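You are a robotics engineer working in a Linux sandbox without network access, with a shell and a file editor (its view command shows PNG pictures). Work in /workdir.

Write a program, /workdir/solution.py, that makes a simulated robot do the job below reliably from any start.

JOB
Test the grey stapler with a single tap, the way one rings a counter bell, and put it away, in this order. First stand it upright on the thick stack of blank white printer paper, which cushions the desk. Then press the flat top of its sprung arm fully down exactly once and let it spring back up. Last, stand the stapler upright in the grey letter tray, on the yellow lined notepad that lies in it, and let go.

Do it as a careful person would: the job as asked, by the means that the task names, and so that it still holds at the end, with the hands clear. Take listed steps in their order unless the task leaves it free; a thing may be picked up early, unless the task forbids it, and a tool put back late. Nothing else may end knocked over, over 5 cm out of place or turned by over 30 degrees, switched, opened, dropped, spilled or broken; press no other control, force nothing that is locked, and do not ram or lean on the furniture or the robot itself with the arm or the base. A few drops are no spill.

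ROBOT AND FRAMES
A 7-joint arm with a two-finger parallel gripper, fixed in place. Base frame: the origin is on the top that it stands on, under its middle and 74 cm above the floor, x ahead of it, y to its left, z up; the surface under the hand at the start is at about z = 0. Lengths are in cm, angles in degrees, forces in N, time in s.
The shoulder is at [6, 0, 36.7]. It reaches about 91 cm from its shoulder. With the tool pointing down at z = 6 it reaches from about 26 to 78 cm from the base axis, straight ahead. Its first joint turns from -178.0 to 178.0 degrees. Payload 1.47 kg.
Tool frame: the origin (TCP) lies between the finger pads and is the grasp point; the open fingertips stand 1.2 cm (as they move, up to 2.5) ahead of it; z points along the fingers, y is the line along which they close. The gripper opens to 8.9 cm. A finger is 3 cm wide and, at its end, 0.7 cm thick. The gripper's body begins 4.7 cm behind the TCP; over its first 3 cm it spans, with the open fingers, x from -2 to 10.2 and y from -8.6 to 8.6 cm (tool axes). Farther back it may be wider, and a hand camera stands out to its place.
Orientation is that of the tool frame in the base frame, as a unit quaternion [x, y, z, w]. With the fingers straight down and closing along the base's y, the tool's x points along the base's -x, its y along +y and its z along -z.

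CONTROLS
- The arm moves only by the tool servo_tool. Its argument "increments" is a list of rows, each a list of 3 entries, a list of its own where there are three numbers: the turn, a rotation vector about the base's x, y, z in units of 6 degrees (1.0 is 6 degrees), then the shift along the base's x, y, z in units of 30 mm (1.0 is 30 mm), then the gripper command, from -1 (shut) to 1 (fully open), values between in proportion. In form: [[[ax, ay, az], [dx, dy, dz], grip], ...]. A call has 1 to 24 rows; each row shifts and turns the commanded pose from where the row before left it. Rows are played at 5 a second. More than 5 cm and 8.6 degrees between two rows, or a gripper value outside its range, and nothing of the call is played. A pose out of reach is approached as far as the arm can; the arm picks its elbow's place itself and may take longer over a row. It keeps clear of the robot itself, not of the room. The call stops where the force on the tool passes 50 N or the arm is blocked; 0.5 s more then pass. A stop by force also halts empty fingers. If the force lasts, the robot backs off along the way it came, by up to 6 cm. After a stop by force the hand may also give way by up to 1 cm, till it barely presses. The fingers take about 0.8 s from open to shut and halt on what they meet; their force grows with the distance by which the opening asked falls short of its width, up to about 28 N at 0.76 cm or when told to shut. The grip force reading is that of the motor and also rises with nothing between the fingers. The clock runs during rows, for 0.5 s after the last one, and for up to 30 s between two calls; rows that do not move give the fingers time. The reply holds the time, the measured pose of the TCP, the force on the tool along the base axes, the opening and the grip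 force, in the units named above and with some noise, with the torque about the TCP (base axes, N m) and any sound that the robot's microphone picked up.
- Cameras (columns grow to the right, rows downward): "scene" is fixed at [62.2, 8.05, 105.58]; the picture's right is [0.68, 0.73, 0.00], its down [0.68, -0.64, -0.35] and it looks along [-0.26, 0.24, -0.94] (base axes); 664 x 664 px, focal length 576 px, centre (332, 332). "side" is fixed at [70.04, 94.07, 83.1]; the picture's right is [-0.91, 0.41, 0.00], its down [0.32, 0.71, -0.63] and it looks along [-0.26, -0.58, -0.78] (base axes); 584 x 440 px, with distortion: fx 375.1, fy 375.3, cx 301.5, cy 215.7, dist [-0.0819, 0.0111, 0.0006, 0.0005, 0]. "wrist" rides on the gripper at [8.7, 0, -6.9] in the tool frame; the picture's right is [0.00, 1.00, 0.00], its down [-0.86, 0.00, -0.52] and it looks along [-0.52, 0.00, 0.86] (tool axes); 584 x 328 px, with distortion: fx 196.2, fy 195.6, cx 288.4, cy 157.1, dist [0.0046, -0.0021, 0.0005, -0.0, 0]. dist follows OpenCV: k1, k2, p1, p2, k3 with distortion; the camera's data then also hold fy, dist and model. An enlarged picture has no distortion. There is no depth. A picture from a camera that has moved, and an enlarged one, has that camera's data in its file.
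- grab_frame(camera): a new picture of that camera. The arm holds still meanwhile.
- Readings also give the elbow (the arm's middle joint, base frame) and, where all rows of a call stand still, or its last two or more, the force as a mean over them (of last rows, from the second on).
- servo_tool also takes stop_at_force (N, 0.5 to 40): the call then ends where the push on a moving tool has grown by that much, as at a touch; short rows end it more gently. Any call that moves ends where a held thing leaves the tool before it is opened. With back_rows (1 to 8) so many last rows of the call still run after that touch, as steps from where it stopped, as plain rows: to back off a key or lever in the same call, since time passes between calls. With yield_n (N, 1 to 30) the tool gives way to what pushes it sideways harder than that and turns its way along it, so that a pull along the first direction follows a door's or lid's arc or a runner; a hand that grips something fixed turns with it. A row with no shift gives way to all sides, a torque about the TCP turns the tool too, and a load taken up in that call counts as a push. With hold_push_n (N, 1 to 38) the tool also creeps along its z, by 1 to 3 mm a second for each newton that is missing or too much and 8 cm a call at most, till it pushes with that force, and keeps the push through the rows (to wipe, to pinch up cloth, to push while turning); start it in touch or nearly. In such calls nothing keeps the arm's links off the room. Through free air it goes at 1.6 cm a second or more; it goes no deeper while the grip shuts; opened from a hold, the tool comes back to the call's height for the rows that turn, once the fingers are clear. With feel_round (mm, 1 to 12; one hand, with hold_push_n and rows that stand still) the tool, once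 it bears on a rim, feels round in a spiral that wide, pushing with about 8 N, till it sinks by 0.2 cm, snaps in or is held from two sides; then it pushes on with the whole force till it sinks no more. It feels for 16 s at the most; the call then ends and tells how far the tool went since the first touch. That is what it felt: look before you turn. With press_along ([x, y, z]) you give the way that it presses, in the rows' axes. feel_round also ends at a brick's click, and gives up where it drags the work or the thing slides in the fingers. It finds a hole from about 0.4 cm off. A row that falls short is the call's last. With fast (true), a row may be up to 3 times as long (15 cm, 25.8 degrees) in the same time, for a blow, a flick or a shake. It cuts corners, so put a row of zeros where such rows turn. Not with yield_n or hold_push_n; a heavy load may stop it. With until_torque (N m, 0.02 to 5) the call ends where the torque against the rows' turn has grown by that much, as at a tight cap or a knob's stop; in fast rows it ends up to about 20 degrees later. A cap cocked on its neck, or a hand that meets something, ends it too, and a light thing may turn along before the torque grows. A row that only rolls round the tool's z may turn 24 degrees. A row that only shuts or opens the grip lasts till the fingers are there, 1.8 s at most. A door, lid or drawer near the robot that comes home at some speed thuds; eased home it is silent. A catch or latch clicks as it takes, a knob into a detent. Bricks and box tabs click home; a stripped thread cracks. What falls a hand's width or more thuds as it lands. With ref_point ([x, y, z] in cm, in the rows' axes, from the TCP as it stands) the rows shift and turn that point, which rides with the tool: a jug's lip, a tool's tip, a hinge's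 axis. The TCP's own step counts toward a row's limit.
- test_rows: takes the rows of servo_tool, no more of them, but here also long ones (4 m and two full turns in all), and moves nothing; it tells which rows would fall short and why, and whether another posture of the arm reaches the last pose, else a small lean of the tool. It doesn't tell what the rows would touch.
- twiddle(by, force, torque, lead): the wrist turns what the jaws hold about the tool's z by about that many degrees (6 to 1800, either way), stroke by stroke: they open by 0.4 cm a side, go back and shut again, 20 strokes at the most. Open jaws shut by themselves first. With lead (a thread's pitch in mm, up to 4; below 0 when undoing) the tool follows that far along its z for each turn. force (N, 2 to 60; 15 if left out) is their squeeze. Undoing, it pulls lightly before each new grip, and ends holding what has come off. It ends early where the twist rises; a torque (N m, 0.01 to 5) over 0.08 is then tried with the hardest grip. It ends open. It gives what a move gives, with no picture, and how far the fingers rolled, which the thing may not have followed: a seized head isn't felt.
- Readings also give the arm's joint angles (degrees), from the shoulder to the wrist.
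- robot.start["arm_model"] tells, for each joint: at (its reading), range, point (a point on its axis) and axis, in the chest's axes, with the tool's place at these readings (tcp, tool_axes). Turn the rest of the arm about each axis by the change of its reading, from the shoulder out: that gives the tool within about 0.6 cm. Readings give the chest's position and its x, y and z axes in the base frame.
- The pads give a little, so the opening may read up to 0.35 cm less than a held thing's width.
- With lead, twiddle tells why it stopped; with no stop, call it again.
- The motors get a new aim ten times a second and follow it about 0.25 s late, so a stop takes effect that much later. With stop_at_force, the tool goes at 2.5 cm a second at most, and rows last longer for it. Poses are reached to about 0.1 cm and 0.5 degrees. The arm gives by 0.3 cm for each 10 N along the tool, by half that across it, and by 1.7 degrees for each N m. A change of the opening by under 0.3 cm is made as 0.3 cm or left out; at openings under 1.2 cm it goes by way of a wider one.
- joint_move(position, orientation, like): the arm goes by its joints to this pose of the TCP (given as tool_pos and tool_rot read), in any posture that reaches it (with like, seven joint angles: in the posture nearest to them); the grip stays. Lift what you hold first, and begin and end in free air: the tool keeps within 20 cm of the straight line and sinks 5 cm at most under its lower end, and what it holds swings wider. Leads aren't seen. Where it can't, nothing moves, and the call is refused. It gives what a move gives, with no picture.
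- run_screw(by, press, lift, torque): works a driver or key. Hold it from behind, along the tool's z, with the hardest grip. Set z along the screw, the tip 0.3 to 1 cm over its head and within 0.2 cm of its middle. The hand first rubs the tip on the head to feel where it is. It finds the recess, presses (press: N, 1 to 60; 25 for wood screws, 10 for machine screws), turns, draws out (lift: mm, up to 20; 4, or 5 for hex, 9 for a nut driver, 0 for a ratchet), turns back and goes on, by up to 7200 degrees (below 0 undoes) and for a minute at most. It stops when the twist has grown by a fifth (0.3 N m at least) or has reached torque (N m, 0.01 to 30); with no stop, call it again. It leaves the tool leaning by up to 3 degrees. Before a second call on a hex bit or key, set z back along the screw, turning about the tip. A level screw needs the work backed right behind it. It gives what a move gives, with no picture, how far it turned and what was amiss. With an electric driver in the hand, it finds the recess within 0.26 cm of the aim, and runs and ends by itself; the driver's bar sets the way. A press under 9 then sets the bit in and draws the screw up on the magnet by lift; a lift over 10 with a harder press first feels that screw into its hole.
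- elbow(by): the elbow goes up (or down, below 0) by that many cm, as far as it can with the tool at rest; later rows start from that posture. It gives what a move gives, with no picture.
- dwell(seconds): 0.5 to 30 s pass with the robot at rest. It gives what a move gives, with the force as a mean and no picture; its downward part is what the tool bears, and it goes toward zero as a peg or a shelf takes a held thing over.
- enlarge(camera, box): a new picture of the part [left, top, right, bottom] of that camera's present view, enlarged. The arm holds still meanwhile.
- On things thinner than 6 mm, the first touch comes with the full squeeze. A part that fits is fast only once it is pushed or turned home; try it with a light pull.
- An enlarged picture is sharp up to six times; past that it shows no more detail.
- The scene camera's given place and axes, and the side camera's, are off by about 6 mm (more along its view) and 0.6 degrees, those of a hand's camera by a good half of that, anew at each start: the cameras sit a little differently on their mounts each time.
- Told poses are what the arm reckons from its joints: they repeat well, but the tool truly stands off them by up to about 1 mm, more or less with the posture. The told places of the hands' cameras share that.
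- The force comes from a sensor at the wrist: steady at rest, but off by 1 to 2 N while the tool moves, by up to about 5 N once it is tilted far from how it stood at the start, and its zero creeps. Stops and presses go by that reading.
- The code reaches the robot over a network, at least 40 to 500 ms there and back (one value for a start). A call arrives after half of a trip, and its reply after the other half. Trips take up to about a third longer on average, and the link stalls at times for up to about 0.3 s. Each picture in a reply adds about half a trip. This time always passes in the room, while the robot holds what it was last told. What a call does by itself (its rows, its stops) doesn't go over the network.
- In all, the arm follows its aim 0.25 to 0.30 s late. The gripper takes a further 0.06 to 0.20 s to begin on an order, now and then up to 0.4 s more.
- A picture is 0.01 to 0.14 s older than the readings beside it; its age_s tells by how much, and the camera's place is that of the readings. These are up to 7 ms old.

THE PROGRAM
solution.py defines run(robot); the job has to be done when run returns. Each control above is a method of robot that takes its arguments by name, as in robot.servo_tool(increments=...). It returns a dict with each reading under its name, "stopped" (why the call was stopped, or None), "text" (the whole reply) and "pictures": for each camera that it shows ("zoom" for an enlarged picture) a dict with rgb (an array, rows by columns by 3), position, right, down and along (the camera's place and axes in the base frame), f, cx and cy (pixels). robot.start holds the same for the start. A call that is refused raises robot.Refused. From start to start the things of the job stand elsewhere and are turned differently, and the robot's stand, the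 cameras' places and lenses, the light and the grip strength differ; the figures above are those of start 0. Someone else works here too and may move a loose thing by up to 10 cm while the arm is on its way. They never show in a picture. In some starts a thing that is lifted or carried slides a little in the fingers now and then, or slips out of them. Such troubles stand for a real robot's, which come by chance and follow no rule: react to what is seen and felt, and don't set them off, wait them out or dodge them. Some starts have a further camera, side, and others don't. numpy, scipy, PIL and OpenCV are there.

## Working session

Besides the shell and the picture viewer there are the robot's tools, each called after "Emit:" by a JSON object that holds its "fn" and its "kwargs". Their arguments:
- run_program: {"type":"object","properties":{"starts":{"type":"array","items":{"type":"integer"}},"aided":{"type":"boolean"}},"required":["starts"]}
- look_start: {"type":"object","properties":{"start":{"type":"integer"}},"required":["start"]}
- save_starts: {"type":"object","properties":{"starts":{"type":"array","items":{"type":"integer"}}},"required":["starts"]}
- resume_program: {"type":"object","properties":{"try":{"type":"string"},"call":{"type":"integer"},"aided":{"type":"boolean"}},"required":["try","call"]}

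Start 0 reads:
time: 0.0
tool_pos: [22.5, 40.48, 32.34]
tool_rot: [-0.002, 1.0, -0.002, 0.0]
contact_force: [0.0, 0.0, 0.0]
ft_torque: [0.0, 0.0, 0.0]
finger_gap: 8.88
finger_force: 0.3
joint angles: [62.3, -5.7, 5.4, 123.8, 0.5, 62.0, -112.8]
elbow: [6.6, 2.31, 66.4]
chest position: [0.01, -0.01, 36.71]
chest axes: [[1.0, 0.0002, 0.0], [-0.0002, 1.0, 0.0], [0.0, 0.0, 1.0]]
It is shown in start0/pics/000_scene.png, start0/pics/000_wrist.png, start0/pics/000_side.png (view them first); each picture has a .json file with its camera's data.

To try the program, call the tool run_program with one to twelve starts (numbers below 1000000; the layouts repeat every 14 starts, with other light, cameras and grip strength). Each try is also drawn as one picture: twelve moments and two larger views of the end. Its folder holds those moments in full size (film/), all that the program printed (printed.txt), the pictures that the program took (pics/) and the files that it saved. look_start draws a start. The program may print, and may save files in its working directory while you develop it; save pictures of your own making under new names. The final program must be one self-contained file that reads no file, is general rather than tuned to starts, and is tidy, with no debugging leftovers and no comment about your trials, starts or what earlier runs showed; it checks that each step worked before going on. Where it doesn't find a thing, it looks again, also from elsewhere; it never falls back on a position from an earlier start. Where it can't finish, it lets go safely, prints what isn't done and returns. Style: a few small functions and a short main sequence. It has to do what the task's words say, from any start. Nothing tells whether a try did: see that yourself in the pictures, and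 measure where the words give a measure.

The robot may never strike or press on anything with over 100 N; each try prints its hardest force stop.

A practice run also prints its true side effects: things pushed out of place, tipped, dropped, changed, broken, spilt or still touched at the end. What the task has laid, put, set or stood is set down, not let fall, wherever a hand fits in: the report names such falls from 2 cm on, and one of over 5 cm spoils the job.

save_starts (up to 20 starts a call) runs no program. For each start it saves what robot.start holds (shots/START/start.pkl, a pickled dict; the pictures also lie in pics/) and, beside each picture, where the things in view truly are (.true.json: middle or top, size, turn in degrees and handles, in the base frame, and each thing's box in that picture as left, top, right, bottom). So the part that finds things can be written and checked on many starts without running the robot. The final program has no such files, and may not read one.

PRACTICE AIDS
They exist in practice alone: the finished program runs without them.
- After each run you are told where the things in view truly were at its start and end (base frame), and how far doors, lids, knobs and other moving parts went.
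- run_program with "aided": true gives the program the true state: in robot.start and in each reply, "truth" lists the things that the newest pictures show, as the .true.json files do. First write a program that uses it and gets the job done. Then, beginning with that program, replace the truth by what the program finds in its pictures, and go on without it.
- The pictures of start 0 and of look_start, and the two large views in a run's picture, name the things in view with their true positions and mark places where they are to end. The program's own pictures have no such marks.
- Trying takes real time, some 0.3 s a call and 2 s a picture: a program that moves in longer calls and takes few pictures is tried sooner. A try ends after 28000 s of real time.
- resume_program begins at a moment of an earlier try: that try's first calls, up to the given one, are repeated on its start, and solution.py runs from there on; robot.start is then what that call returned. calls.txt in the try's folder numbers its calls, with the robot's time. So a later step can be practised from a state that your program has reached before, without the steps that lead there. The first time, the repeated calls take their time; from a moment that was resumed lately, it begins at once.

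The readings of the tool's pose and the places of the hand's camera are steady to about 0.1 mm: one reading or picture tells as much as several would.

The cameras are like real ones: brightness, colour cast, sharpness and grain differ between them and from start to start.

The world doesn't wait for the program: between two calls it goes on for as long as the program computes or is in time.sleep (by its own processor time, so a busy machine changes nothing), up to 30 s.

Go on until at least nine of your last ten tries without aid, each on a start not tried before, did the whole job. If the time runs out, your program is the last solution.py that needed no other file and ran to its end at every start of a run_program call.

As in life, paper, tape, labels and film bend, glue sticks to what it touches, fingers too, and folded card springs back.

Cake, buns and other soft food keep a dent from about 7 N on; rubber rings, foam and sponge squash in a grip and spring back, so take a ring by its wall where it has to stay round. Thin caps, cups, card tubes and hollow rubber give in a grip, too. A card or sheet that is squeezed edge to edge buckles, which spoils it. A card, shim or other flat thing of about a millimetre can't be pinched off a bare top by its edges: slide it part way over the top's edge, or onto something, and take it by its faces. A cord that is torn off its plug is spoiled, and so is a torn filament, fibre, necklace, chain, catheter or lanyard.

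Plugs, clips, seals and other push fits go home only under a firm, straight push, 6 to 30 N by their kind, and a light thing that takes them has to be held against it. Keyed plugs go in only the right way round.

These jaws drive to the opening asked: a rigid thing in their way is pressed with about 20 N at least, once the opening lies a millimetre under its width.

```bash
cd /workdir; ls -laR . | head -50; cat start0/pics/*.json; nproc; python3 -c "import cv2, scipy, numpy; print(cv2.__version__, scipy.__version__, numpy.__version__)"; pip list 2>/dev/null
```

```text
.:
total 16
drwxr-xr-x  4 agent agent 4096 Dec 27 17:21 .
drwxr-xr-x 22 root  root  4096 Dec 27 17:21 ..
drwxr-xr-x  2 agent agent 4096 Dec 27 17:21 pics
drwxr-xr-x  3 agent agent 4096 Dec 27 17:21 start0

./pics:
total 8
drwxr-xr-x 2 agent agent 4096 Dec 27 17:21 .
drwxr-xr-x 4 agent agent 4096 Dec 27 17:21 ..

./start0:
total 12
drwxr-xr-x 3 agent agent 4096 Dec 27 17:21 .
drwxr-xr-x 4 agent agent 4096 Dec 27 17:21 ..
drwxr-xr-x 2 agent agent 4096 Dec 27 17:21 pics

./start0/pics:
total 1372
drwxr-xr-x 2 agent agent   4096 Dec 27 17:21 .
drwxr-xr-x 3 agent agent   4096 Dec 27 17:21 ..
-rw-r--r-- 1 agent agent    193 Jan  1  1970 000_scene.json
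-rw-r--r-- 1 agent agent 648592 Jan  1  1970 000_scene.png
-rw-r--r-- 1 agent agent    272 Jan  1  1970 000_side.json
-rw-r--r-- 1 agent agent 421945 Jan  1  1970 000_side.png
-rw-r--r-- 1 agent agent    269 Jan  1  1970 000_wrist.json
-rw-r--r-- 1 agent agent 303259 Jan  1  1970 000_wrist.png
{"position": [62.2, 8.05, 105.58], "right": [0.6826, 0.7308, 0.0], "down": [0.6839, -0.6388, -0.3524], "along": [-0.2575, 0.2405, -0.9358], "f": 575.6, "cx": 332.0, "cy": 332.0, "age_s": 0.045}{"position": [70.04, 94.07, 83.1], "right": [-0.9114, 0.4115, 0.0], "down": [0.3191, 0.7069, -0.6313], "along": [-0.2597, -0.5753, -0.7756], "f": 375.1, "cx": 301.5, "cy": 215.7, "fy": 375.3, "dist": [-0.0819, 0.0111, 0.0006, 0.0005, 0], "model": "radial", "age_s": 0.028}{"position": [13.82, 40.42, 39.38], "right": [-0.0044, 1.0, -0.0016], "down": [0.8553, 0.0046, 0.5181], "along": [0.5181, 0.0009, -0.8553], "f": 196.2, "cx": 288.4, "cy": 157.1, "fy": 195.6, "dist": [0.0046, -0.0021, 0.0005, -0.0, 0], "model": "radial", "age_s": 0.033}2
4.12.0 1.16.1 2.3.5
```

View /workdir/start0/pics/000_scene.png

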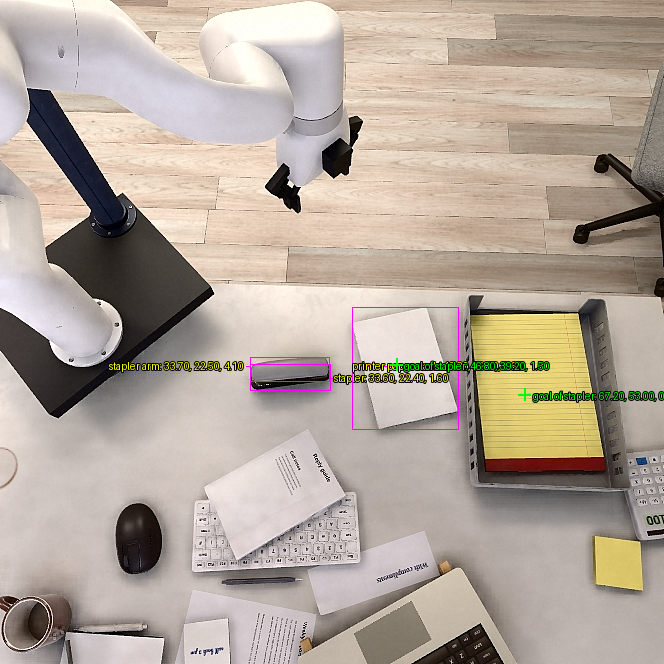

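View /workdir/start0/pics/000_wrist.png

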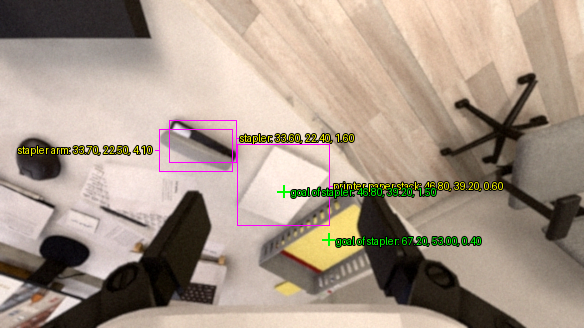

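View /workdir/start0/pics/000_side.png

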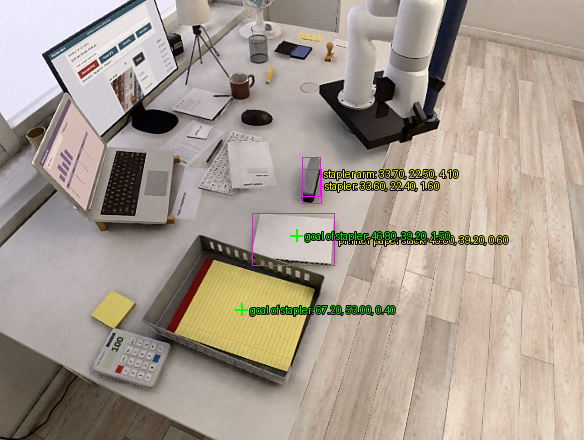

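Emit:
{"fn": "save_starts", "kwargs": {"starts": [0,1,2,3,4,5,6,7,8,9,10,11,12,13,14,15,16,17,18,19]}}

```text
shots/0: start.pkl, pics/000_scene.true.json, pics/000_wrist.true.json, pics/000_side.true.json
shots/1: start.pkl, pics/000_scene.true.json, pics/000_wrist.true.json, pics/000_side.true.json
shots/2: start.pkl, pics/000_scene.true.json, pics/000_wrist.true.json, pics/000_side.true.json
shots/3: start.pkl, pics/000_scene.true.json, pics/000_wrist.true.json, pics/000_side.true.json
shots/4: start.pkl, pics/000_scene.true.json, pics/000_wrist.true.json, pics/000_side.true.json
shots/5: start.pkl, pics/000_scene.true.json, pics/000_wrist.true.json, pics/000_side.true.json
shots/6: start.pkl, pics/000_scene.true.json, pics/000_wrist.true.json, pics/000_side.true.json
shots/7: start.pkl, pics/000_scene.true.json, pics/000_wrist.true.json, pics/000_side.true.json
shots/8: start.pkl, pics/000_scene.true.json, pics/000_wrist.true.json, pics/000_side.true.json
shots/9: start.pkl, pics/000_scene.true.json, pics/000_wrist.true.json, pics/000_side.true.json
shots/10: start.pkl, pics/000_scene.true.json, pics/000_wrist.true.json, pics/000_side.true.json
shots/11: start.pkl, pics/000_scene.true.json, pics/000_wrist.true.json, pics/000_side.true.json
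shots/12: start.pkl, pics/000_scene.true.json, pics/000_wrist.true.json, pics/000_side.true.json
shots/13: start.pkl, pics/000_scene.true.json, pics/000_wrist.true.json, pics/000_side.true.json
shots/14: start.pkl, pics/000_scene.true.json, pics/000_wrist.true.json, pics/000_side.true.json
shots/15: start.pkl, pics/000_scene.true.json, pics/000_wrist.true.json, pics/000_side.true.json
shots/16: start.pkl, pics/000_scene.true.json, pics/000_wrist.true.json, pics/000_side.true.json
shots/17: start.pkl, pics/000_scene.true.json, pics/000_wrist.true.json, pics/000_side.true.json
shots/18: start.pkl, pics/000_scene.true.json, pics/000_wrist.true.json, pics/000_side.true.json
shots/19: start.pkl, pics/000_scene.true.json, pics/000_wrist.true.json, pics/000_side.true.json
```

```bash
cd /workdir; ls shots/0 shots/0/pics; cat shots/0/pics/000_scene.true.json; echo; python3 -c "
import pickle
d=pickle.load(open('shots/0/start.pkl','rb'))
for k,v in d.items():
    if k=='pictures':
        for c,p in v.items(): print(c,{a:(b if a!='rgb' else b.shape) for a,b in p.items()})
    else: print(k,v)
"
python3 - <<'E'
import json,pickle
for s in range(20):
    d=pickle.load(open(f'/workdir/shots/{s}/start.pkl','rb'))
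    print(s,d['tool_pos'],d['tool_rot'],{c:(p['rgb'].shape,p['position'],p['f']) for c,p in d['pictures'].items()})
    t=json.load(open(f'/workdir/shots/{s}/pics/000_scene.true.json'))
    print('   ',t)
E
```

```text
shots/0:
pics
start.pkl

shots/0/pics:
000_scene.json
000_scene.png
000_scene.true.json
000_side.json
000_side.png
000_side.true.json
000_wrist.json
000_wrist.png
000_wrist.true.json
{"time_s": 0.0, "things": [{"name": "stapler", "centre": [33.6, 22.4, 1.6], "size": [15.0, 3.8, 3.2], "yaw": 55.0, "tilt": 0, "foot_top_z": [0.0, 3.2], "box": [250, 364, 330, 390]}, {"name": "printer paper stack", "centre": [46.8, 39.2, 0.6], "size": [14.9, 21.1, 1.2], "yaw": -120.0, "tilt": 0, "foot_top_z": [0.0, 1.2], "box": [352, 307, 458, 429]}, {"name": "stapler arm", "centre": [33.7, 22.5, 4.1], "handles": [[31.3, 19.1, 5.6]], "moves": "turns", "axis": [0.82, -0.57, 0.0], "pivot": [37.0, 27.2, 2.4], "now": -0.0, "shut_open": [0.0, 9.0], "box": [250, 357, 329, 381]}, {"name": "letter tray", "top": [67.2, 53.0, 0.4], "size": [24.0, 33.0], "yaw": -135.0}]}
stopped None
text time: 0.0
tool_pos: [22.5, 40.48, 32.34]
tool_rot: [-0.002, 1.0, -0.002, 0.0]
contact_force: [0.0, 0.0, 0.0]
ft_torque: [0.0, 0.0, 0.0]
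finger_gap: 8.88
finger_force: 0.3
joint angles: [62.3, -5.7, 5.4, 123.8, 0.5, 62.0, -112.8]
elbow: [6.6, 2.31, 66.4]
chest position: [0.01, -0.01, 36.71]
chest axes: [[1.0, 0.0002, 0.0], [-0.0002, 1.0, 0.0], [0.0, 0.0, 1.0]]
time 0.0
tool_pos [22.5, 40.48, 32.34]
tool_rot [-0.002, 1.0, -0.002, 0.0]
contact_force [0.0, 0.0, 0.0]
ft_torque [0.0, 0.0, 0.0]
finger_gap 8.88
finger_force 0.3
joint angles [62.3, -5.7, 5.4, 123.8, 0.5, 62.0, -112.8]
elbow [6.6, 2.31, 66.4]
chest position [0.01, -0.01, 36.71]
chest axes [[1.0, 0.0002, 0.0], [-0.0002, 1.0, 0.0], [0.0, 0.0, 1.0]]
scene {'position': array([ 62.2 ,   8.05, 105.58]), 'right': array([0.6826, 0.7308, 0.    ]), 'down': array([ 0.6839, -0.6388, -0.3524]), 'along': array([-0.2575,  0.2405, -0.9358]), 'f': 575.6, 'cx': 332.0, 'cy': 332.0, 'age_s': 0.045, 'rgb': (664, 664, 3)}
wrist {'position': array([13.82, 40.42, 39.38]), 'right': array([-0.0044,  1.    , -0.0016]), 'down': array([0.8553, 0.0046, 0.5181]), 'along': array([ 0.5181,  0.0009, -0.8553]), 'f': 196.2, 'cx': 288.4, 'cy': 157.1, 'fy': 195.6, 'dist': array([ 0.0046, -0.0021,  0.0005, -0.    ,  0.    ]), 'model': 'radial', 'age_s': 0.033, 'rgb': (328, 584, 3)}
side {'position': array([70.04, 94.07, 83.1 ]), 'right': array([-0.9114,  0.4115,  0.    ]), 'down': array([ 0.3191,  0.7069, -0.6313]), 'along': array([-0.2597, -0.5753, -0.7756]), 'f': 375.1, 'cx': 301.5, 'cy': 215.7, 'fy': 375.3, 'dist': array([-0.0819,  0.0111,  0.0006,  0.0005,  0.    ]), 'model': 'radial', 'age_s': 0.028, 'rgb': (440, 584, 3)}
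arm_model {'at': [62.26, -5.69, 5.4, 123.83, 0.52, 61.98, -112.85], 'range': [[-175.0, 175.0], [-116.0, 118.0], [-175.0, 175.0], [-3.0, 181.0], [-175.0, 175.0], [-95.0, 178.0], [-175.0, 175.0]], 'point': [[6.0, 0.0, 0.0], [6.0, 0.0, 0.0], [4.65, -2.57, 29.16], [6.63, 2.26, 29.68], [19.6, 33.53, 20.35], [19.6, 33.53, 20.35], [22.52, 40.52, 10.63]], 'axis': [[0.0, 0.0, 1.0], [-0.885, 0.4655, 0.0], [-0.0462, -0.0878, 0.9951], [-0.9247, 0.3806, -0.0093], [0.3396, 0.8136, -0.4719], [-0.9231, 0.3846, -0.0013], [0.0002, -0.0027, -1.0]], 'slides': [False, False, False, False, False, False, False], 'tcp': [22.53, 40.48, -4.35], 'tool_axes': [[-1.0, -0.0039, -0.0002], [-0.0039, 1.0, -0.0027], [0.0002, -0.0027, -1.0]]}
0 [22.5, 40.48, 32.34] [-0.002, 1.0, -0.002, 0.0] {'scene': ((664, 664, 3), array([ 62.2 ,   8.05, 105.58]), 575.6), 'wrist': ((328, 584, 3), array([13.82, 40.42, 39.38]), 196.2), 'side': ((440, 584, 3), array([70.04, 94.07, 83.1 ]), 375.1)}
    {'time_s': 0.0, 'things': [{'name': 'stapler', 'centre': [33.6, 22.4, 1.6], 'size': [15.0, 3.8, 3.2], 'yaw': 55.0, 'tilt': 0, 'foot_top_z': [0.0, 3.2], 'box': [250, 364, 330, 390]}, {'name': 'printer paper stack', 'centre': [46.8, 39.2, 0.6], 'size': [14.9, 21.1, 1.2], 'yaw': -120.0, 'tilt': 0, 'foot_top_z': [0.0, 1.2], 'box': [352, 307, 458, 429]}, {'name': 'stapler arm', 'centre': [33.7, 22.5, 4.1], 'handles': [[31.3, 19.1, 5.6]], 'moves': 'turns', 'axis': [0.82, -0.57, 0.0], 'pivot': [37.0, 27.2, 2.4], 'now': -0.0, 'shut_open': [0.0, 9.0], 'box': [250, 357, 329, 381]}, {'name': 'letter tray', 'top': [67.2, 53.0, 0.4], 'size': [24.0, 33.0], 'yaw': -135.0}]}
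1 [33.1, 26.59, 28.73] [-0.001, 1.0, 0.0, 0.001] {'scene': ((664, 664, 3), array([ 27.69,  61.13, 103.78]), 694.8), 'wrist': ((328, 584, 3), array([24.38, 26.53, 35.78]), 196.2), 'side': ((440, 584, 3), array([ 61.55, -31.69,  77.77]), 558.3)}
    {'time_s': 0.0, 'things': [{'name': 'stapler', 'centre': [24.5, 29.6, 1.6], 'size': [15.0, 3.8, 3.2], 'yaw': -54.0, 'tilt': 0, 'foot_top_z': [0.0, 3.2], 'box': [352, 327, 411, 410]}, {'name': 'printer paper stack', 'centre': [43.8, 33.9, 0.6], 'size': [14.9, 21.1, 1.2], 'yaw': -45.0, 'tilt': 0, 'foot_top_z': [0.0, 1.2], 'box': [171, 295, 337, 445]}, {'name': 'stapler arm', 'centre': [24.6, 29.5, 4.1], 'handles': [[22.2, 32.9, 5.6]], 'moves': 'turns', 'axis': [-0.81, -0.59, 0.0], 'pivot': [28.0, 24.9, 2.4], 'now': -0.0, 'shut_open': [0.0, 9.0], 'box': [353, 316, 411, 401]}, {'name': 'letter tray', 'top': [60.1, 53.0, 0.4], 'size': [24.0, 33.0], 'yaw': -135.0}, {'name': 'function key', 'centre': [49.0, 13.2, 0.6], 'handles': [[49.0, 13.2, 0.7]], 'moves': 'slides', 'axis': [0.04, -0.03, -1.0], 'now': -0.0, 'shut_open': [0.0, 0.1]}, {'name': 'control key', 'centre': [50.3, 14.8, 0.6], 'handles': [[50.3, 14.8, 0.7]], 'moves': 'slides', 'axis': [0.04, -0.03, -1.0], 'now': -0.0, 'shut_open': [0.0, 0.1], 'box': [234, 244, 246, 258]}, {'name': 'booklet', 'centre': [40.7, 6.3, 0.7], 'corners': [[44.8, -5.4, 1.2], [49.6, 15.0, 0.7], [36.2, 18.1, 0.0], [31.4, -2.3, 0.3]], 'top_z': 1.9, 'own_corners': [[31.4, -2.3, 0.3], [32.2, -2.5, 0.5], [36.9, 17.9, 0.1], [36.2, 18.1, 0.0]], 'lies_open': 0.52, 'box': [245, 162, 312, 281]}, {'name': 'left shift key', 'centre': [51.2, 12.9, 0.7], 'handles': [[51.2, 12.9, 0.8]], 'moves': 'slides', 'axis': [0.04, -0.03, -1.0], 'now': -0.0, 'shut_open': [0.0, 0.1], 'box': [227, 229, 251, 249]}, {'name': 'letter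 z key', 'centre': [49.2, 10.5, 0.7], 'handles': [[49.2, 10.5, 0.8]], 'moves': 'slides', 'axis': [0.04, -0.03, -1.0], 'now': -0.0, 'shut_open': [0.0, 0.1], 'box': [248, 223, 256, 234]}, {'name': 'note sheet', 'centre': [40.4, 4.7, 0.9], 'corners': [[44.5, -5.4, 1.2], [49.2, 11.1, 1.2], [36.3, 14.8, 0.1], [31.5, -1.7, 0.3]], 'top_z': 1.4, 'own_corners': [[31.5, -1.7, 0.3], [44.5, -5.4, 1.2], [49.2, 11.1, 1.2], [36.3, 14.8, 0.1]], 'lies_open': 1.0, 'box': [252, 184, 304, 256]}, {'name': 'letter x key', 'centre': [48.0, 9.0, 0.7], 'handles': [[48.0, 9.0, 0.8]], 'moves': 'slides', 'axis': [0.04, -0.03, -1.0], 'now': -0.0, 'shut_open': [0.0, 0.1]}, {'name': 'letter a key', 'centre': [51.3, 10.0, 0.8], 'handles': [[51.3, 10.0, 0.9]], 'moves': 'slides', 'axis': [0.04, -0.03, -1.0], 'now': -0.0, 'shut_open': [0.0, 0.1], 'box': [236, 218, 249, 230]}, {'name': 'caps lock key', 'centre': [53.0, 12.0, 0.8], 'handles': [[53.0, 12.0, 0.9]], 'moves': 'slides', 'axis': [0.04, -0.03, -1.0], 'now': -0.0, 'shut_open': [0.0, 0.1], 'box': [220, 224, 240, 241]}, {'name': 'letter s key', 'centre': [50.1, 8.5, 0.8], 'handles': [[50.1, 8.5, 0.9]], 'moves': 'slides', 'axis': [0.04, -0.03, -1.0], 'now': -0.0, 'shut_open': [0.0, 0.1], 'box': [245, 211, 258, 223]}, {'name': 'letter d key', 'centre': [48.9, 7.1, 0.8], 'handles': [[48.9, 7.1, 0.9]], 'moves': 'slides', 'axis': [0.04, -0.03, -1.0], 'now': -0.0, 'shut_open': [0.0, 0.1], 'box': [254, 205, 265, 217]}, {'name': 'letter f key', 'centre': [47.6, 5.6, 0.8], 'handles': [[47.6, 5.6, 0.9]], 'moves': 'slides', 'axis': [0.04, -0.03, -1.0], 'now': -0.0, 'shut_open': [0.0, 0.1], 'box': [263, 199, 271, 207]}]}
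2 [47.08, 3.23, 31.23] [0.0, 1.0, -0.001, 0.0] {'scene': ((664, 664, 3), array([ 43.05,  18.76, 107.36]), 761.5), 'wrist': ((328, 584, 3), array([38.44,  3.19, 38.25]), 196.2), 'side': ((440, 584, 3), array([-4.83, 60.39, 85.32]), 493.7)}
    {'time_s': 0.0, 'things': [{'name': 'stapler', 'centre': [43.5, 43.0, 1.6], 'size': [15.0, 3.8, 3.2], 'yaw': -27.0, 'tilt': 0, 'foot_top_z': [0.0, 3.2], 'box': [358, 239, 443, 320]}, {'name': 'printer paper stack', 'centre': [36.9, 22.1, 0.6], 'size': [14.9, 21.1, 1.2], 'yaw': -35.0, 'tilt': 0, 'foot_top_z': [0.0, 1.2], 'box': [213, 312, 399, 489]}, {'name': 'stapler arm', 'centre': [43.7, 42.9, 4.1], 'handles': [[40.0, 44.8, 5.6]], 'moves': 'turns', 'axis': [-0.46, -0.89, 0.0], 'pivot': [48.8, 40.3, 2.4], 'now': -0.0, 'shut_open': [0.0, 9.0], 'box': [363, 229, 445, 315]}, {'name': 'letter tray', 'top': [63.6, 49.5, 0.4], 'size': [24.0, 33.0], 'yaw': -135.0}, {'name': 'note sheet', 'centre': [43.9, 1.2, 0.9], 'corners': [[48.0, -8.9, 1.2], [52.7, 7.6, 1.2], [39.8, 11.3, 0.1], [35.1, -5.2, 0.3]], 'top_z': 1.4, 'own_corners': [[35.1, -5.2, 0.3], [48.0, -8.9, 1.2], [52.7, 7.6, 1.2], [39.8, 11.3, 0.1]], 'lies_open': 1.0, 'box': [232, 481, 381, 617]}, {'name': 'booklet', 'centre': [44.2, 2.8, 0.7], 'corners': [[48.4, -9.0, 1.2], [53.2, 11.5, 0.7], [39.8, 14.6, 0.0], [35.0, -5.8, 0.3]], 'top_z': 1.9, 'own_corners': [[35.0, -5.8, 0.3], [35.7, -6.1, 0.5], [40.5, 14.4, 0.0], [39.8, 14.6, 0.0]], 'lies_open': 0.52, 'box': [232, 462, 392, 575]}, {'name': 'letter f key', 'centre': [51.2, 2.1, 0.8], 'handles': [[51.2, 2.1, 0.9]], 'moves': 'slides', 'axis': [0.04, -0.03, -1.0], 'now': -0.0, 'shut_open': [0.0, 0.1]}, {'name': 'letter t key', 'centre': [51.7, -0.2, 0.9], 'handles': [[51.7, -0.2, 1.0]], 'moves': 'slides', 'axis': [0.04, -0.03, -1.0],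 'now': -0.0, 'shut_open': [0.0, 0.1]}, {'name': 'letter d key', 'centre': [52.4, 3.5, 0.8], 'handles': [[52.4, 3.5, 0.9]], 'moves': 'slides', 'axis': [0.04, -0.03, -1.0], 'now': -0.0, 'shut_open': [0.0, 0.1], 'box': [361, 560, 375, 576]}, {'name': 'letter y key', 'centre': [50.5, -1.7, 0.9], 'handles': [[50.5, -1.7, 1.0]], 'moves': 'slides', 'axis': [0.04, -0.03, -1.0], 'now': -0.0, 'shut_open': [0.0, 0.1]}, {'name': 'letter r key', 'centre': [52.9, 1.2, 0.9], 'handles': [[52.9, 1.2, 1.0]], 'moves': 'slides', 'axis': [0.04, -0.03, -1.0], 'now': -0.0, 'shut_open': [0.0, 0.1], 'box': [363, 578, 373, 594]}, {'name': 'letter e key', 'centre': [54.2, 2.7, 0.9], 'handles': [[54.2, 2.7, 1.0]], 'moves': 'slides', 'axis': [0.04, -0.03, -1.0], 'now': -0.0, 'shut_open': [0.0, 0.1], 'box': [370, 571, 386, 587]}, {'name': 'letter s key', 'centre': [53.6, 5.0, 0.8], 'handles': [[53.6, 5.0, 0.9]], 'moves': 'slides', 'axis': [0.04, -0.03, -1.0], 'now': -0.0, 'shut_open': [0.0, 0.1], 'box': [372, 553, 387, 568]}, {'name': 'number six key', 'centre': [52.6, -2.2, 1.0], 'handles': [[52.6, -2.2, 1.1]], 'moves': 'slides', 'axis': [0.04, -0.03, -1.0], 'now': -0.0, 'shut_open': [0.0, 0.1]}, {'name': 'number five key', 'centre': [53.8, -0.7, 1.0], 'handles': [[53.8, -0.7, 1.1]], 'moves': 'slides', 'axis': [0.04, -0.03, -1.0], 'now': -0.0, 'shut_open': [0.0, 0.1], 'box': [365, 594, 375, 610]}, {'name': 'letter z key', 'centre': [52.8, 6.9, 0.7], 'handles': [[52.8, 7.0, 0.8]], 'moves': 'slides', 'axis': [0.04, -0.03, -1.0], 'now': -0.0, 'shut_open': [0.0, 0.1], 'box': [375, 536, 386, 552]}]}
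3 [46.13, 3.53, 26.19] [-0.001, 1.0, 0.0, 0.001] {'scene': ((664, 664, 3), array([ 58.53,  21.33, 110.03]), 619.5), 'wrist': ((328, 584, 3), array([37.39,  3.45, 33.21]), 196.2), 'side': ((440, 584, 3), array([-7.99, 74.36, 78.62]), 446.6)}
    {'time_s': 0.0, 'things': [{'name': 'stapler', 'centre': [29.3, 32.0, 1.6], 'size': [15.0, 3.8, 3.2], 'yaw': 62.0, 'tilt': 0, 'foot_top_z': [0.0, 3.2], 'box': [267, 270, 348, 289]}, {'name': 'printer paper stack', 'centre': [50.1, 37.8, 0.6], 'size': [14.9, 21.1, 1.2], 'yaw': -130.0, 'tilt': 0, 'foot_top_z': [0.0, 1.2], 'box': [341, 296, 442, 426]}, {'name': 'stapler arm', 'centre': [29.4, 32.2, 4.1], 'handles': [[27.4, 28.5, 5.6]], 'moves': 'turns', 'axis': [0.88, -0.47, 0.0], 'pivot': [32.1, 37.2, 2.4], 'now': -0.0, 'shut_open': [0.0, 9.0], 'box': [267, 261, 347, 282]}, {'name': 'letter tray', 'top': [67.2, 53.0, 0.4], 'size': [24.0, 33.0], 'yaw': -135.0}, {'name': 'note sheet', 'centre': [47.4, 4.7, 0.9], 'corners': [[51.5, -5.4, 1.2], [56.3, 11.1, 1.2], [43.3, 14.8, 0.1], [38.6, -1.7, 0.3]], 'top_z': 1.4, 'own_corners': [[38.6, -1.7, 0.3], [51.5, -5.4, 1.2], [56.3, 11.1, 1.2], [43.3, 14.8, 0.1]], 'lies_open': 1.0, 'box': [172, 391, 277, 480]}, {'name': 'booklet', 'centre': [47.8, 6.3, 0.7], 'corners': [[51.9, -5.4, 1.2], [56.7, 15.0, 0.7], [43.3, 18.1, 0.0], [38.5, -2.3, 0.3]], 'top_z': 1.9, 'own_corners': [[38.5, -2.3, 0.3], [39.3, -2.5, 0.5], [44.0, 17.9, 0.1], [43.3, 18.1, 0.0]], 'lies_open': 0.52, 'box': [171, 381, 298, 492]}, {'name': 'letter y key', 'centre': [54.0, 1.9, 0.9], 'handles': [[54.0, 1.9, 1.0]], 'moves': 'slides', 'axis': [0.04, -0.03, -1.0], 'now': -0.0, 'shut_open': [0.0, 0.1], 'box': [219, 478, 229, 487]}, {'name': 'down arrow key', 'centre': [42.7, -2.9, 0.6], 'handles': [[42.7, -2.9, 0.7]], 'moves': 'slides',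 'axis': [0.04, -0.03, -1.0], 'now': -0.0, 'shut_open': [0.0, 0.1]}, {'name': 'quote key', 'centre': [46.2, -4.6, 0.8], 'handles': [[46.2, -4.6, 0.9]], 'moves': 'slides', 'axis': [0.04, -0.03, -1.0], 'now': -0.0, 'shut_open': [0.0, 0.1]}, {'name': 'up arrow key', 'centre': [44.1, -4.1, 0.7], 'handles': [[44.1, -4.1, 0.8]], 'moves': 'slides', 'axis': [0.04, -0.03, -1.0], 'now': -0.0, 'shut_open': [0.0, 0.1]}, {'name': 'number nine key', 'centre': [52.5, -3.0, 1.0], 'handles': [[52.5, -3.0, 1.1]], 'moves': 'slides', 'axis': [0.04, -0.03, -1.0], 'now': -0.0, 'shut_open': [0.0, 0.1], 'box': [189, 487, 199, 493]}, {'name': 'number eight key', 'centre': [53.7, -1.6, 1.0], 'handles': [[53.7, -1.5, 1.1]], 'moves': 'slides', 'axis': [0.04, -0.03, -1.0], 'now': -0.0, 'shut_open': [0.0, 0.1], 'box': [200, 485, 211, 495]}, {'name': 'keyboard', 'centre': [52.7, 2.3, 0.5], 'size': [28.3, 11.6, 1.0], 'yaw': -130.0, 'tilt': 0, 'foot_top_z': [0.0, 1.0], 'box': [136, 452, 309, 522]}, {'name': 'left bracket key', 'centre': [48.0, -5.4, 0.9], 'handles': [[48.0, -5.4, 1.0]], 'moves': 'slides', 'axis': [0.04, -0.03, -1.0], 'now': -0.0, 'shut_open': [0.0, 0.1]}, {'name': 'letter f key', 'centre': [54.7, 5.6, 0.8], 'handles': [[54.7, 5.6, 0.9]], 'moves': 'slides', 'axis': [0.04, -0.03, -1.0], 'now': -0.0, 'shut_open': [0.0, 0.1], 'box': [240, 472, 250, 479]}, {'name': 'letter t key', 'centre': [55.3, 3.3, 0.9], 'handles': [[55.3, 3.3, 1.0]], 'moves': 'slides', 'axis': [0.04, -0.03, -1.0], 'now': -0.0, 'shut_open': [0.0, 0.1], 'box': [229, 478, 240, 489]}]}
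4 [39.27, 23.73, 25.13] [-0.002, 1.0, 0.0, 0.002] {'scene': ((664, 664, 3), array([ 36.61,  81.44, 136.45]), 912.2), 'wrist': ((328, 584, 3), array([30.65, 23.69, 32.18]), 196.2), 'side': ((440, 584, 3), array([-6.96, 78.52, 80.  ]), 455.8)}
    {'time_s': 0.0, 'things': [{'name': 'stapler', 'centre': [32.5, 20.3, 1.6], 'size': [15.0, 3.8, 3.2], 'yaw': -97.0, 'tilt': 0, 'foot_top_z': [0.0, 3.2], 'box': [377, 279, 415, 358]}, {'name': 'printer paper stack', 'centre': [49.3, 40.0, 0.6], 'size': [14.9, 21.1, 1.2], 'yaw': -133.0, 'tilt': 0, 'foot_top_z': [0.0, 1.2], 'box': [199, 342, 361, 502]}, {'name': 'stapler arm', 'centre': [32.4, 20.2, 4.1], 'handles': [[33.0, 24.3, 5.6]], 'moves': 'turns', 'axis': [-0.99, 0.13, 0.0], 'pivot': [31.7, 14.4, 2.4], 'now': -0.0, 'shut_open': [0.0, 9.0], 'box': [381, 266, 416, 347]}, {'name': 'letter tray', 'top': [67.2, 53.0, 0.4], 'size': [24.0, 33.0], 'yaw': -135.0}, {'name': 'booklet', 'centre': [47.8, 6.3, 0.7], 'corners': [[51.9, -5.4, 1.2], [56.7, 15.0, 0.7], [43.3, 18.1, 0.0], [38.5, -2.3, 0.3]], 'top_z': 1.9, 'own_corners': [[38.5, -2.3, 0.3], [39.3, -2.5, 0.5], [44.0, 17.9, 0.1], [43.3, 18.1, 0.0]], 'lies_open': 0.52, 'box': [253, 166, 342, 298]}, {'name': 'control key', 'centre': [57.4, 14.8, 0.6], 'handles': [[57.4, 14.8, 0.7]], 'moves': 'slides', 'axis': [0.04, -0.03, -1.0], 'now': -0.0, 'shut_open': [0.0, 0.1], 'box': [242, 264, 255, 278]}, {'name': 'note sheet', 'centre': [47.4, 4.7, 0.9], 'corners': [[51.5, -5.4, 1.2], [56.3, 11.1, 1.2], [43.3, 14.8, 0.1], [38.6, -1.7, 0.3]], 'top_z': 1.4, 'own_corners': [[38.6, -1.7, 0.3], [51.5, -5.4, 1.2], [56.3, 11.1, 1.2], [43.3, 14.8, 0.1]], 'lies_open': 1.0, 'box': [258, 175, 339, 279]}, {'name': 'letter z key', 'centre': [56.3, 10.5, 0.7], 'handles': [[56.3, 10.5, 0.8]], 'moves': 'slides',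 'axis': [0.04, -0.03, -1.0], 'now': -0.0, 'shut_open': [0.0, 0.1], 'box': [253, 242, 261, 254]}, {'name': 'left shift key', 'centre': [58.3, 12.9, 0.7], 'handles': [[58.3, 12.9, 0.8]], 'moves': 'slides', 'axis': [0.04, -0.03, -1.0], 'now': -0.0, 'shut_open': [0.0, 0.1], 'box': [234, 249, 257, 270]}, {'name': 'letter s key', 'centre': [57.1, 8.5, 0.8], 'handles': [[57.1, 8.5, 0.9]], 'moves': 'slides', 'axis': [0.04, -0.03, -1.0], 'now': -0.0, 'shut_open': [0.0, 0.1], 'box': [250, 232, 262, 243]}, {'name': 'letter a key', 'centre': [58.4, 10.0, 0.8], 'handles': [[58.4, 10.0, 0.9]], 'moves': 'slides', 'axis': [0.04, -0.03, -1.0], 'now': -0.0, 'shut_open': [0.0, 0.1], 'box': [241, 238, 254, 250]}, {'name': 'letter d key', 'centre': [55.9, 7.1, 0.8], 'handles': [[55.9, 7.1, 0.9]], 'moves': 'slides', 'axis': [0.04, -0.03, -1.0], 'now': -0.0, 'shut_open': [0.0, 0.1], 'box': [258, 225, 269, 236]}, {'name': 'letter f key', 'centre': [54.7, 5.6, 0.8], 'handles': [[54.7, 5.6, 0.9]], 'moves': 'slides', 'axis': [0.04, -0.03, -1.0], 'now': -0.0, 'shut_open': [0.0, 0.1], 'box': [266, 218, 274, 227]}, {'name': 'caps lock key', 'centre': [60.0, 12.0, 0.8], 'handles': [[60.0, 12.0, 0.9]], 'moves': 'slides', 'axis': [0.04, -0.03, -1.0], 'now': -0.0, 'shut_open': [0.0, 0.1], 'box': [226, 245, 245, 263]}, {'name': 'letter w key', 'centre': [58.9, 7.7, 0.9], 'handles': [[58.9, 7.7, 1.0]], 'moves': 'slides', 'axis': [0.04, -0.03, -1.0], 'now': -0.0, 'shut_open': [0.0, 0.1], 'box': [240, 226, 252, 238]}, {'name': 'letter e key', 'centre': [57.7, 6.2, 0.9], 'handles': [[57.7, 6.2, 1.0]], 'moves': 'slides', 'axis': [0.04, -0.03, -1.0], 'now': -0.0, 'shut_open': [0.0, 0.1], 'box': [248, 219, 261, 231]}]}
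< truncated lines 53-68 >
...rm', 'centre': [32.3, 40.3, 4.1], 'handles': [[28.2, 39.5, 5.6]], 'moves': 'turns', 'axis': [0.19, -0.98, 0.0], 'pivot': [38.0, 41.3, 2.4], 'now': -0.0, 'shut_open': [0.0, 9.0], 'box': [266, 324, 362, 351]}, {'name': 'letter tray', 'top': [67.2, 53.0, 0.4], 'size': [24.0, 33.0], 'yaw': -135.0}]}
13 [22.44, 44.25, 29.09] [-0.001, 1.0, 0.0, 0.001] {'scene': ((664, 664, 3), array([ 60.42,  48.08, 101.71]), 829.0), 'wrist': ((328, 584, 3), array([13.83, 44.21, 36.13]), 196.2), 'side': ((440, 584, 3), array([114.85,  60.09,  65.82]), 549.6)}
    {'time_s': 0.0, 'things': [{'name': 'stapler', 'centre': [36.1, 52.9, 1.6], 'size': [15.0, 3.8, 3.2], 'yaw': 23.0, 'tilt': 0, 'foot_top_z': [0.0, 3.2], 'box': [367, 308, 426, 421]}, {'name': 'printer paper stack', 'centre': [41.0, 37.3, 0.6], 'size': [14.9, 21.1, 1.2], 'yaw': 138.0, 'tilt': 0, 'foot_top_z': [0.0, 1.2], 'box': [167, 284, 368, 489]}, {'name': 'stapler arm', 'centre': [36.2, 53.0, 4.1], 'handles': [[32.4, 51.3, 5.6]], 'moves': 'turns', 'axis': [0.4, -0.92, 0.0], 'pivot': [41.5, 55.2, 2.4], 'now': -0.0, 'shut_open': [0.0, 9.0], 'box': [372, 298, 427, 414]}, {'name': 'letter tray', 'top': [63.6, 56.6, 0.4], 'size': [24.0, 33.0], 'yaw': -135.0}]}
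14 [20.64, 37.5, 24.17] [-0.001, 1.0, 0.0, 0.0] {'scene': ((664, 664, 3), array([ 72.82,  19.66, 105.46]), 623.3), 'wrist': ((328, 584, 3), array([11.92, 37.49, 31.27]), 196.2), 'side': ((440, 584, 3), array([ 52.61, 101.94,  79.99]), 406.2)}
    {'time_s': 0.0, 'things': [{'name': 'stapler', 'centre': [33.6, 22.4, 1.6], 'size': [15.0, 3.8, 3.2], 'yaw': 55.0, 'tilt': 0, 'foot_top_z': [0.0, 3.2], 'box': [230, 315, 313, 343]}, {'name': 'printer paper stack', 'centre': [46.8, 39.2, 0.6], 'size': [14.9, 21.1, 1.2], 'yaw': -120.0, 'tilt': 0, 'foot_top_z': [0.0, 1.2], 'box': [335, 296, 434, 423]}, {'name': 'stapler arm', 'centre': [33.7, 22.5, 4.1], 'handles': [[31.3, 19.1, 5.6]], 'moves': 'turns', 'axis': [0.82, -0.57, 0.0], 'pivot': [37.0, 27.2, 2.4], 'now': -0.0, 'shut_open': [0.0, 9.0], 'box': [230, 299, 310, 337]}, {'name': 'letter tray', 'top': [67.2, 53.0, 0.4], 'size': [24.0, 33.0], 'yaw': -135.0}]}
15 [30.24, 35.83, 34.6] [0.001, 1.0, 0.0, 0.0] {'scene': ((664, 664, 3), array([ 60.07,   6.22, 102.59]), 638.2), 'wrist': ((328, 584, 3), array([21.63, 35.91, 41.69]), 196.2), 'side': ((440, 584, 3), array([-10.63,  77.39,  79.02]), 463.5)}
    {'time_s': 0.0, 'things': [{'name': 'stapler', 'centre': [24.5, 29.6, 1.6], 'size': [15.0, 3.8, 3.2], 'yaw': -54.0, 'tilt': 0, 'foot_top_z': [0.0, 3.2], 'box': [265, 300, 300, 379]}, {'name': 'printer paper stack', 'centre': [43.8, 33.9, 0.6], 'size': [14.9, 21.1, 1.2], 'yaw': -45.0, 'tilt': 0, 'foot_top_z': [0.0, 1.2], 'box': [318, 352, 448, 440]}, {'name': 'stapler arm', 'centre': [24.6, 29.5, 4.1], 'handles': [[22.2, 32.9, 5.6]], 'moves': 'turns', 'axis': [-0.81, -0.59, 0.0], 'pivot': [28.0, 24.9, 2.4], 'now': -0.0, 'shut_open': [0.0, 9.0], 'box': [264, 289, 296, 371]}, {'name': 'letter tray', 'top': [60.1, 53.0, 0.4], 'size': [24.0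, 33.0], 'yaw': -135.0}, {'name': 'control key', 'centre': [50.3, 14.8, 0.6], 'handles': [[50.3, 14.8, 0.7]], 'moves': 'slides', 'axis': [0.04, -0.03, -1.0], 'now': -0.0, 'shut_open': [0.0, 0.1], 'box': [321, 501, 335, 513]}, {'name': 'function key', 'centre': [49.0, 13.2, 0.6], 'handles': [[49.0, 13.2, 0.7]], 'moves': 'slides', 'axis': [0.04, -0.03, -1.0], 'now': -0.0, 'shut_open': [0.0, 0.1], 'box': [310, 508, 320, 514]}]}
16 [23.14, 38.7, 28.47] [0.0, 1.0, 0.0, -0.001] {'scene': ((664, 664, 3), array([ 69.05,  38.91, 102.83]), 843.6), 'wrist': ((328, 584, 3), array([14.42, 38.67, 35.5 ]), 196.2), 'side': ((440, 584, 3), array([ 80.12, -29.06,  69.87]), 558.3)}
    {'time_s': 0.0, 'things': [{'name': 'stapler', 'centre': [43.6, 43.0, 1.6], 'size': [15.0, 3.8, 3.2], 'yaw': -27.0, 'tilt': 0, 'foot_top_z': [0.0, 3.2], 'box': [338, 348, 419, 445]}, {'name': 'printer paper stack', 'centre': [36.9, 22.1, 0.6], 'size': [14.9, 21.1, 1.2], 'yaw': -35.0, 'tilt': 0, 'foot_top_z': [0.0, 1.2], 'box': [119, 234, 320, 421]}, {'name': 'stapler arm', 'centre': [43.7, 42.9, 4.1], 'handles': [[40.0, 44.8, 5.6]], 'moves': 'turns', 'axis': [-0.46, -0.89, 0.0], 'pivot': [48.8, 40.3, 2.4], 'now': -0.0, 'shut_open': [0.0, 9.0], 'box': [340, 331, 418, 438]}, {'name': 'letter tray', 'top': [63.6, 49.5, 0.4], 'size': [24.0, 33.0], 'yaw': -135.0}]}
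17 [44.59, 29.39, 32.54] [0.0, 1.0, 0.0, 0.0] {'scene': ((664, 664, 3), array([ 48.27,  67.44, 103.57]), 606.2), 'wrist': ((328, 584, 3), array([35.97, 29.45, 39.61]), 196.2), 'side': ((440, 584, 3), array([-23.04,  71.46,  64.57]), 447.4)}
    {'time_s': 0.0, 'things': [{'name': 'stapler', 'centre': [29.3, 32.0, 1.6], 'size': [15.0, 3.8, 3.2], 'yaw': 62.0, 'tilt': 0, 'foot_top_z': [0.0, 3.2], 'box': [362, 262, 395, 334]}, {'name': 'printer paper stack', 'centre': [50.1, 37.8, 0.6], 'size': [14.9, 21.1, 1.2], 'yaw': -130.0, 'tilt': 0, 'foot_top_z': [0.0, 1.2], 'box': [204, 297, 348, 418]}, {'name': 'stapler arm', 'centre': [29.4, 32.2, 4.1], 'handles': [[27.4, 28.5, 5.6]], 'moves': 'turns', 'axis': [0.88, -0.47, 0.0], 'pivot': [32.1, 37.2, 2.4], 'now': -0.0, 'shut_open': [0.0, 9.0], 'box': [364, 249, 395, 327]}, {'name': 'letter tray', 'top': [67.2, 53.0, 0.4], 'size': [24.0, 33.0], 'yaw': -135.0}, {'name': 'control key', 'centre': [57.4, 14.8, 0.6], 'handles': [[57.4, 14.8, 0.7]], 'moves': 'slides', 'axis': [0.04, -0.03, -1.0], 'now': -0.0, 'shut_open': [0.0, 0.1], 'box': [201, 247, 212, 259]}, {'name': 'left shift key', 'centre': [58.3, 12.9, 0.7], 'handles': [[58.3, 12.9, 0.8]], 'moves': 'slides', 'axis': [0.04, -0.03, -1.0], 'now': -0.0, 'shut_open': [0.0, 0.1], 'box': [192, 234, 208, 255]}, {'name': 'letter z key', 'centre': [56.3, 10.5, 0.7], 'handles': [[56.3, 10.5, 0.8]], 'moves': 'slides', 'axis': [0.04, -0.03, -1.0], 'now': -0.0, 'shut_open': [0.0, 0.1], 'box': [202, 226, 210, 236]}, {'name': 'caps lock key', 'centre': [60.0, 12.0, 0.8], 'handles': [[60.0, 12.0, 0.9]], 'moves': 'slides', 'axis': [0.04, -0.03, -1.0], 'now': -0.0, 'shut_open': [0.0, 0.1], 'box': [182, 235, 197, 251]}, {'name': 'booklet', 'centre': [47.8, 6.3, 0.7], 'corners': [[51.9, -5.4, 1.2],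 [56.7, 15.0, 0.7], [43.3, 18.1, 0.0], [38.5, -2.3, 0.3]], 'top_z': 1.9, 'own_corners': [[38.5, -2.3, 0.3], [39.3, -2.5, 0.5], [44.0, 17.9, 0.1], [43.3, 18.1, 0.0]], 'lies_open': 0.52, 'box': [209, 151, 281, 252]}, {'name': 'letter a key', 'centre': [58.4, 10.0, 0.8], 'handles': [[58.4, 10.0, 0.9]], 'moves': 'slides', 'axis': [0.04, -0.03, -1.0], 'now': -0.0, 'shut_open': [0.0, 0.1], 'box': [191, 226, 202, 237]}, {'name': 'letter s key', 'centre': [57.1, 8.5, 0.8], 'handles': [[57.1, 8.5, 0.9]], 'moves': 'slides', 'axis': [0.04, -0.03, -1.0], 'now': -0.0, 'shut_open': [0.0, 0.1], 'box': [195, 218, 206, 228]}, {'name': 'note sheet', 'centre': [47.4, 4.7, 0.9], 'corners': [[51.5, -5.4, 1.2], [56.3, 11.1, 1.2], [43.3, 14.8, 0.1], [38.6, -1.7, 0.3]], 'top_z': 1.4, 'own_corners': [[38.6, -1.7, 0.3], [51.5, -5.4, 1.2], [56.3, 11.1, 1.2], [43.3, 14.8, 0.1]], 'lies_open': 1.0, 'box': [207, 163, 267, 234]}, {'name': 'tab key', 'centre': [61.6, 11.0, 0.9], 'handles': [[61.6, 11.0, 1.0]], 'moves': 'slides', 'axis': [0.04, -0.03, -1.0], 'now': -0.0, 'shut_open': [0.0, 0.1], 'box': [173, 233, 187, 248]}, {'name': 'letter d key', 'centre': [55.9, 7.1, 0.8], 'handles': [[55.9, 7.1, 0.9]], 'moves': 'slides', 'axis': [0.04, -0.03, -1.0], 'now': -0.0, 'shut_open': [0.0, 0.1], 'box': [200, 210, 209, 220]}, {'name': 'letter q key', 'centre': [60.1, 9.2, 0.9], 'handles': [[60.1, 9.2, 1.0]], 'moves': 'slides', 'axis': [0.04, -0.03, -1.0], 'now': -0.0, 'shut_open': [0.0, 0.1], 'box': [180, 225, 191, 235]}, {'name': 'letter f key', 'centre': [54.7, 5.6, 0.8], 'handles': [[54.7, 5.6, 0.9]], 'moves': 'slides', 'axis': [0.04, -0.03, -1.0], 'now': -0.0, 'shut_open': [0.0, 0.1], 'box': [204, 202, 209, 211]}]}
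18 [46.09, 4.35, 26.59] [0.0, 1.0, 0.0, 0.0] {'scene': ((664, 664, 3), array([ 37.57,  18.61, 111.4 ]), 677.0), 'wrist': ((328, 584, 3), array([37.34,  4.33, 33.61]), 196.2), 'side': ((440, 584, 3), array([-14.16,  58.72,  84.6 ]), 457.5)}
    {'time_s': 0.0, 'things': [{'name': 'stapler', 'centre': [32.5, 20.3, 1.6], 'size': [15.0, 3.8, 3.2], 'yaw': -97.0, 'tilt': 0, 'foot_top_z': [0.0, 3.2], 'box': [281, 364, 314, 457]}, {'name': 'printer paper stack', 'centre': [49.3, 40.0, 0.6], 'size': [14.9, 21.1, 1.2], 'yaw': -133.0, 'tilt': 0, 'foot_top_z': [0.0, 1.2], 'box': [289, 202, 443, 338]}, {'name': 'stapler arm', 'centre': [32.4, 20.2, 4.1], 'handles': [[33.0, 24.3, 5.6]], 'moves': 'turns', 'axis': [-0.99, 0.13, 0.0], 'pivot': [31.7, 14.4, 2.4], 'now': -0.0, 'shut_open': [0.0, 9.0], 'box': [281, 366, 312, 456]}, {'name': 'letter tray', 'top': [67.2, 53.0, 0.4], 'size': [24.0, 33.0], 'yaw': -135.0}, {'name': 'note sheet', 'centre': [47.4, 4.7, 0.9], 'corners': [[51.5, -5.4, 1.2], [56.3, 11.1, 1.2], [43.3, 14.8, 0.1], [38.6, -1.7, 0.3]], 'top_z': 1.4, 'own_corners': [[38.6, -1.7, 0.3], [51.5, -5.4, 1.2], [56.3, 11.1, 1.2], [43.3, 14.8, 0.1]], 'lies_open': 1.0, 'box': [369, 425, 455, 532]}, {'name': 'booklet', 'centre': [47.8, 6.3, 0.7], 'corners': [[51.9, -5.4, 1.2], [56.7, 15.0, 0.7], [43.3, 18.1, 0.0], [38.5, -2.3, 0.3]], 'top_z': 1.9, 'own_corners': [[38.5, -2.3, 0.3], [39.3, -2.5, 0.5], [44.0, 17.9, 0.1], [43.3, 18.1, 0.0]], 'lies_open': 0.52, 'box': [365, 403, 455, 510]}, {'name': 'letter y key', 'centre': [54.0, 1.9, 0.9], 'handles': [[54.0, 1.9, 1.0]], 'moves': 'slides', 'axis': [0.04, -0.03, -1.0], 'now': -0.0, 'shut_open': [0.0, 0.1], 'box': [455, 482, 463, 489]}, {'name': 'down arrow key', 'centre': [42.7, -2.9, 0.6], 'handles': [[42.7, -2.9, 0.7]], 'moves': 'slides',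 'axis': [0.04, -0.03, -1.0], 'now': -0.0, 'shut_open': [0.0, 0.1]}, {'name': 'letter f key', 'centre': [54.7, 5.6, 0.8], 'handles': [[54.7, 5.6, 0.9]], 'moves': 'slides', 'axis': [0.04, -0.03, -1.0], 'now': -0.0, 'shut_open': [0.0, 0.1], 'box': [455, 459, 460, 470]}, {'name': 'keyboard', 'centre': [52.7, 2.3, 0.5], 'size': [28.3, 11.6, 1.0], 'yaw': -130.0, 'tilt': 0, 'foot_top_z': [0.0, 1.0], 'box': [381, 392, 515, 545]}, {'name': 'quote key', 'centre': [46.2, -4.6, 0.8], 'handles': [[46.2, -4.6, 0.9]], 'moves': 'slides', 'axis': [0.04, -0.03, -1.0], 'now': -0.0, 'shut_open': [0.0, 0.1]}, {'name': 'up arrow key', 'centre': [44.1, -4.1, 0.7], 'handles': [[44.1, -4.1, 0.8]], 'moves': 'slides', 'axis': [0.04, -0.03, -1.0], 'now': -0.0, 'shut_open': [0.0, 0.1]}, {'name': 'letter t key', 'centre': [55.3, 3.3, 0.9], 'handles': [[55.3, 3.3, 1.0]], 'moves': 'slides', 'axis': [0.04, -0.03, -1.0], 'now': -0.0, 'shut_open': [0.0, 0.1], 'box': [455, 470, 468, 483]}, {'name': 'number eight key', 'centre': [53.7, -1.6, 1.0], 'handles': [[53.7, -1.5, 1.1]], 'moves': 'slides', 'axis': [0.04, -0.03, -1.0], 'now': -0.0, 'shut_open': [0.0, 0.1]}, {'name': 'number seven key', 'centre': [54.9, -0.1, 1.0], 'handles': [[54.9, -0.1, 1.1]], 'moves': 'slides', 'axis': [0.04, -0.03, -1.0], 'now': -0.0, 'shut_open': [0.0, 0.1]}, {'name': 'left bracket key', 'centre': [48.0, -5.4, 0.9], 'handles': [[48.0, -5.4, 1.0]], 'moves': 'slides', 'axis': [0.04, -0.03, -1.0], 'now': -0.0, 'shut_open': [0.0, 0.1]}]}
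19 [9.76, 40.4, 34.74] [0.0, 1.0, 0.0, 0.0] {'scene': ((664, 664, 3), array([ 58.56,  19.53, 104.25]), 609.3), 'wrist': ((328, 584, 3), array([ 1.04, 40.38, 41.79]), 196.2), 'side': ((440, 584, 3), array([118.8,  47.3,  62.9]), 489.3)}
    {'time_s': 0.0, 'things': [{'name': 'stapler', 'centre': [31.4, 27.2, 1.6], 'size': [15.0, 3.8, 3.2], 'yaw': -66.0, 'tilt': 0, 'foot_top_z': [0.0, 3.2], 'box': [241, 340, 297, 415]}, {'name': 'printer paper stack', 'centre': [48.6, 33.9, 0.6], 'size': [14.9, 21.1, 1.2], 'yaw': 131.0, 'tilt': 0, 'foot_top_z': [0.0, 1.2], 'box': [291, 374, 430, 486]}, {'name': 'stapler arm', 'centre': [31.5, 27.0, 4.1], 'handles': [[29.8, 30.8, 5.6]], 'moves': 'turns', 'axis': [-0.91, -0.41, 0.0], 'pivot': [33.8, 21.8, 2.4], 'now': -0.0, 'shut_open': [0.0, 9.0], 'box': [239, 332, 293, 410]}, {'name': 'letter tray', 'top': [67.2, 53.0, 0.4], 'size': [24.0, 33.0], 'yaw': -135.0}]}
```

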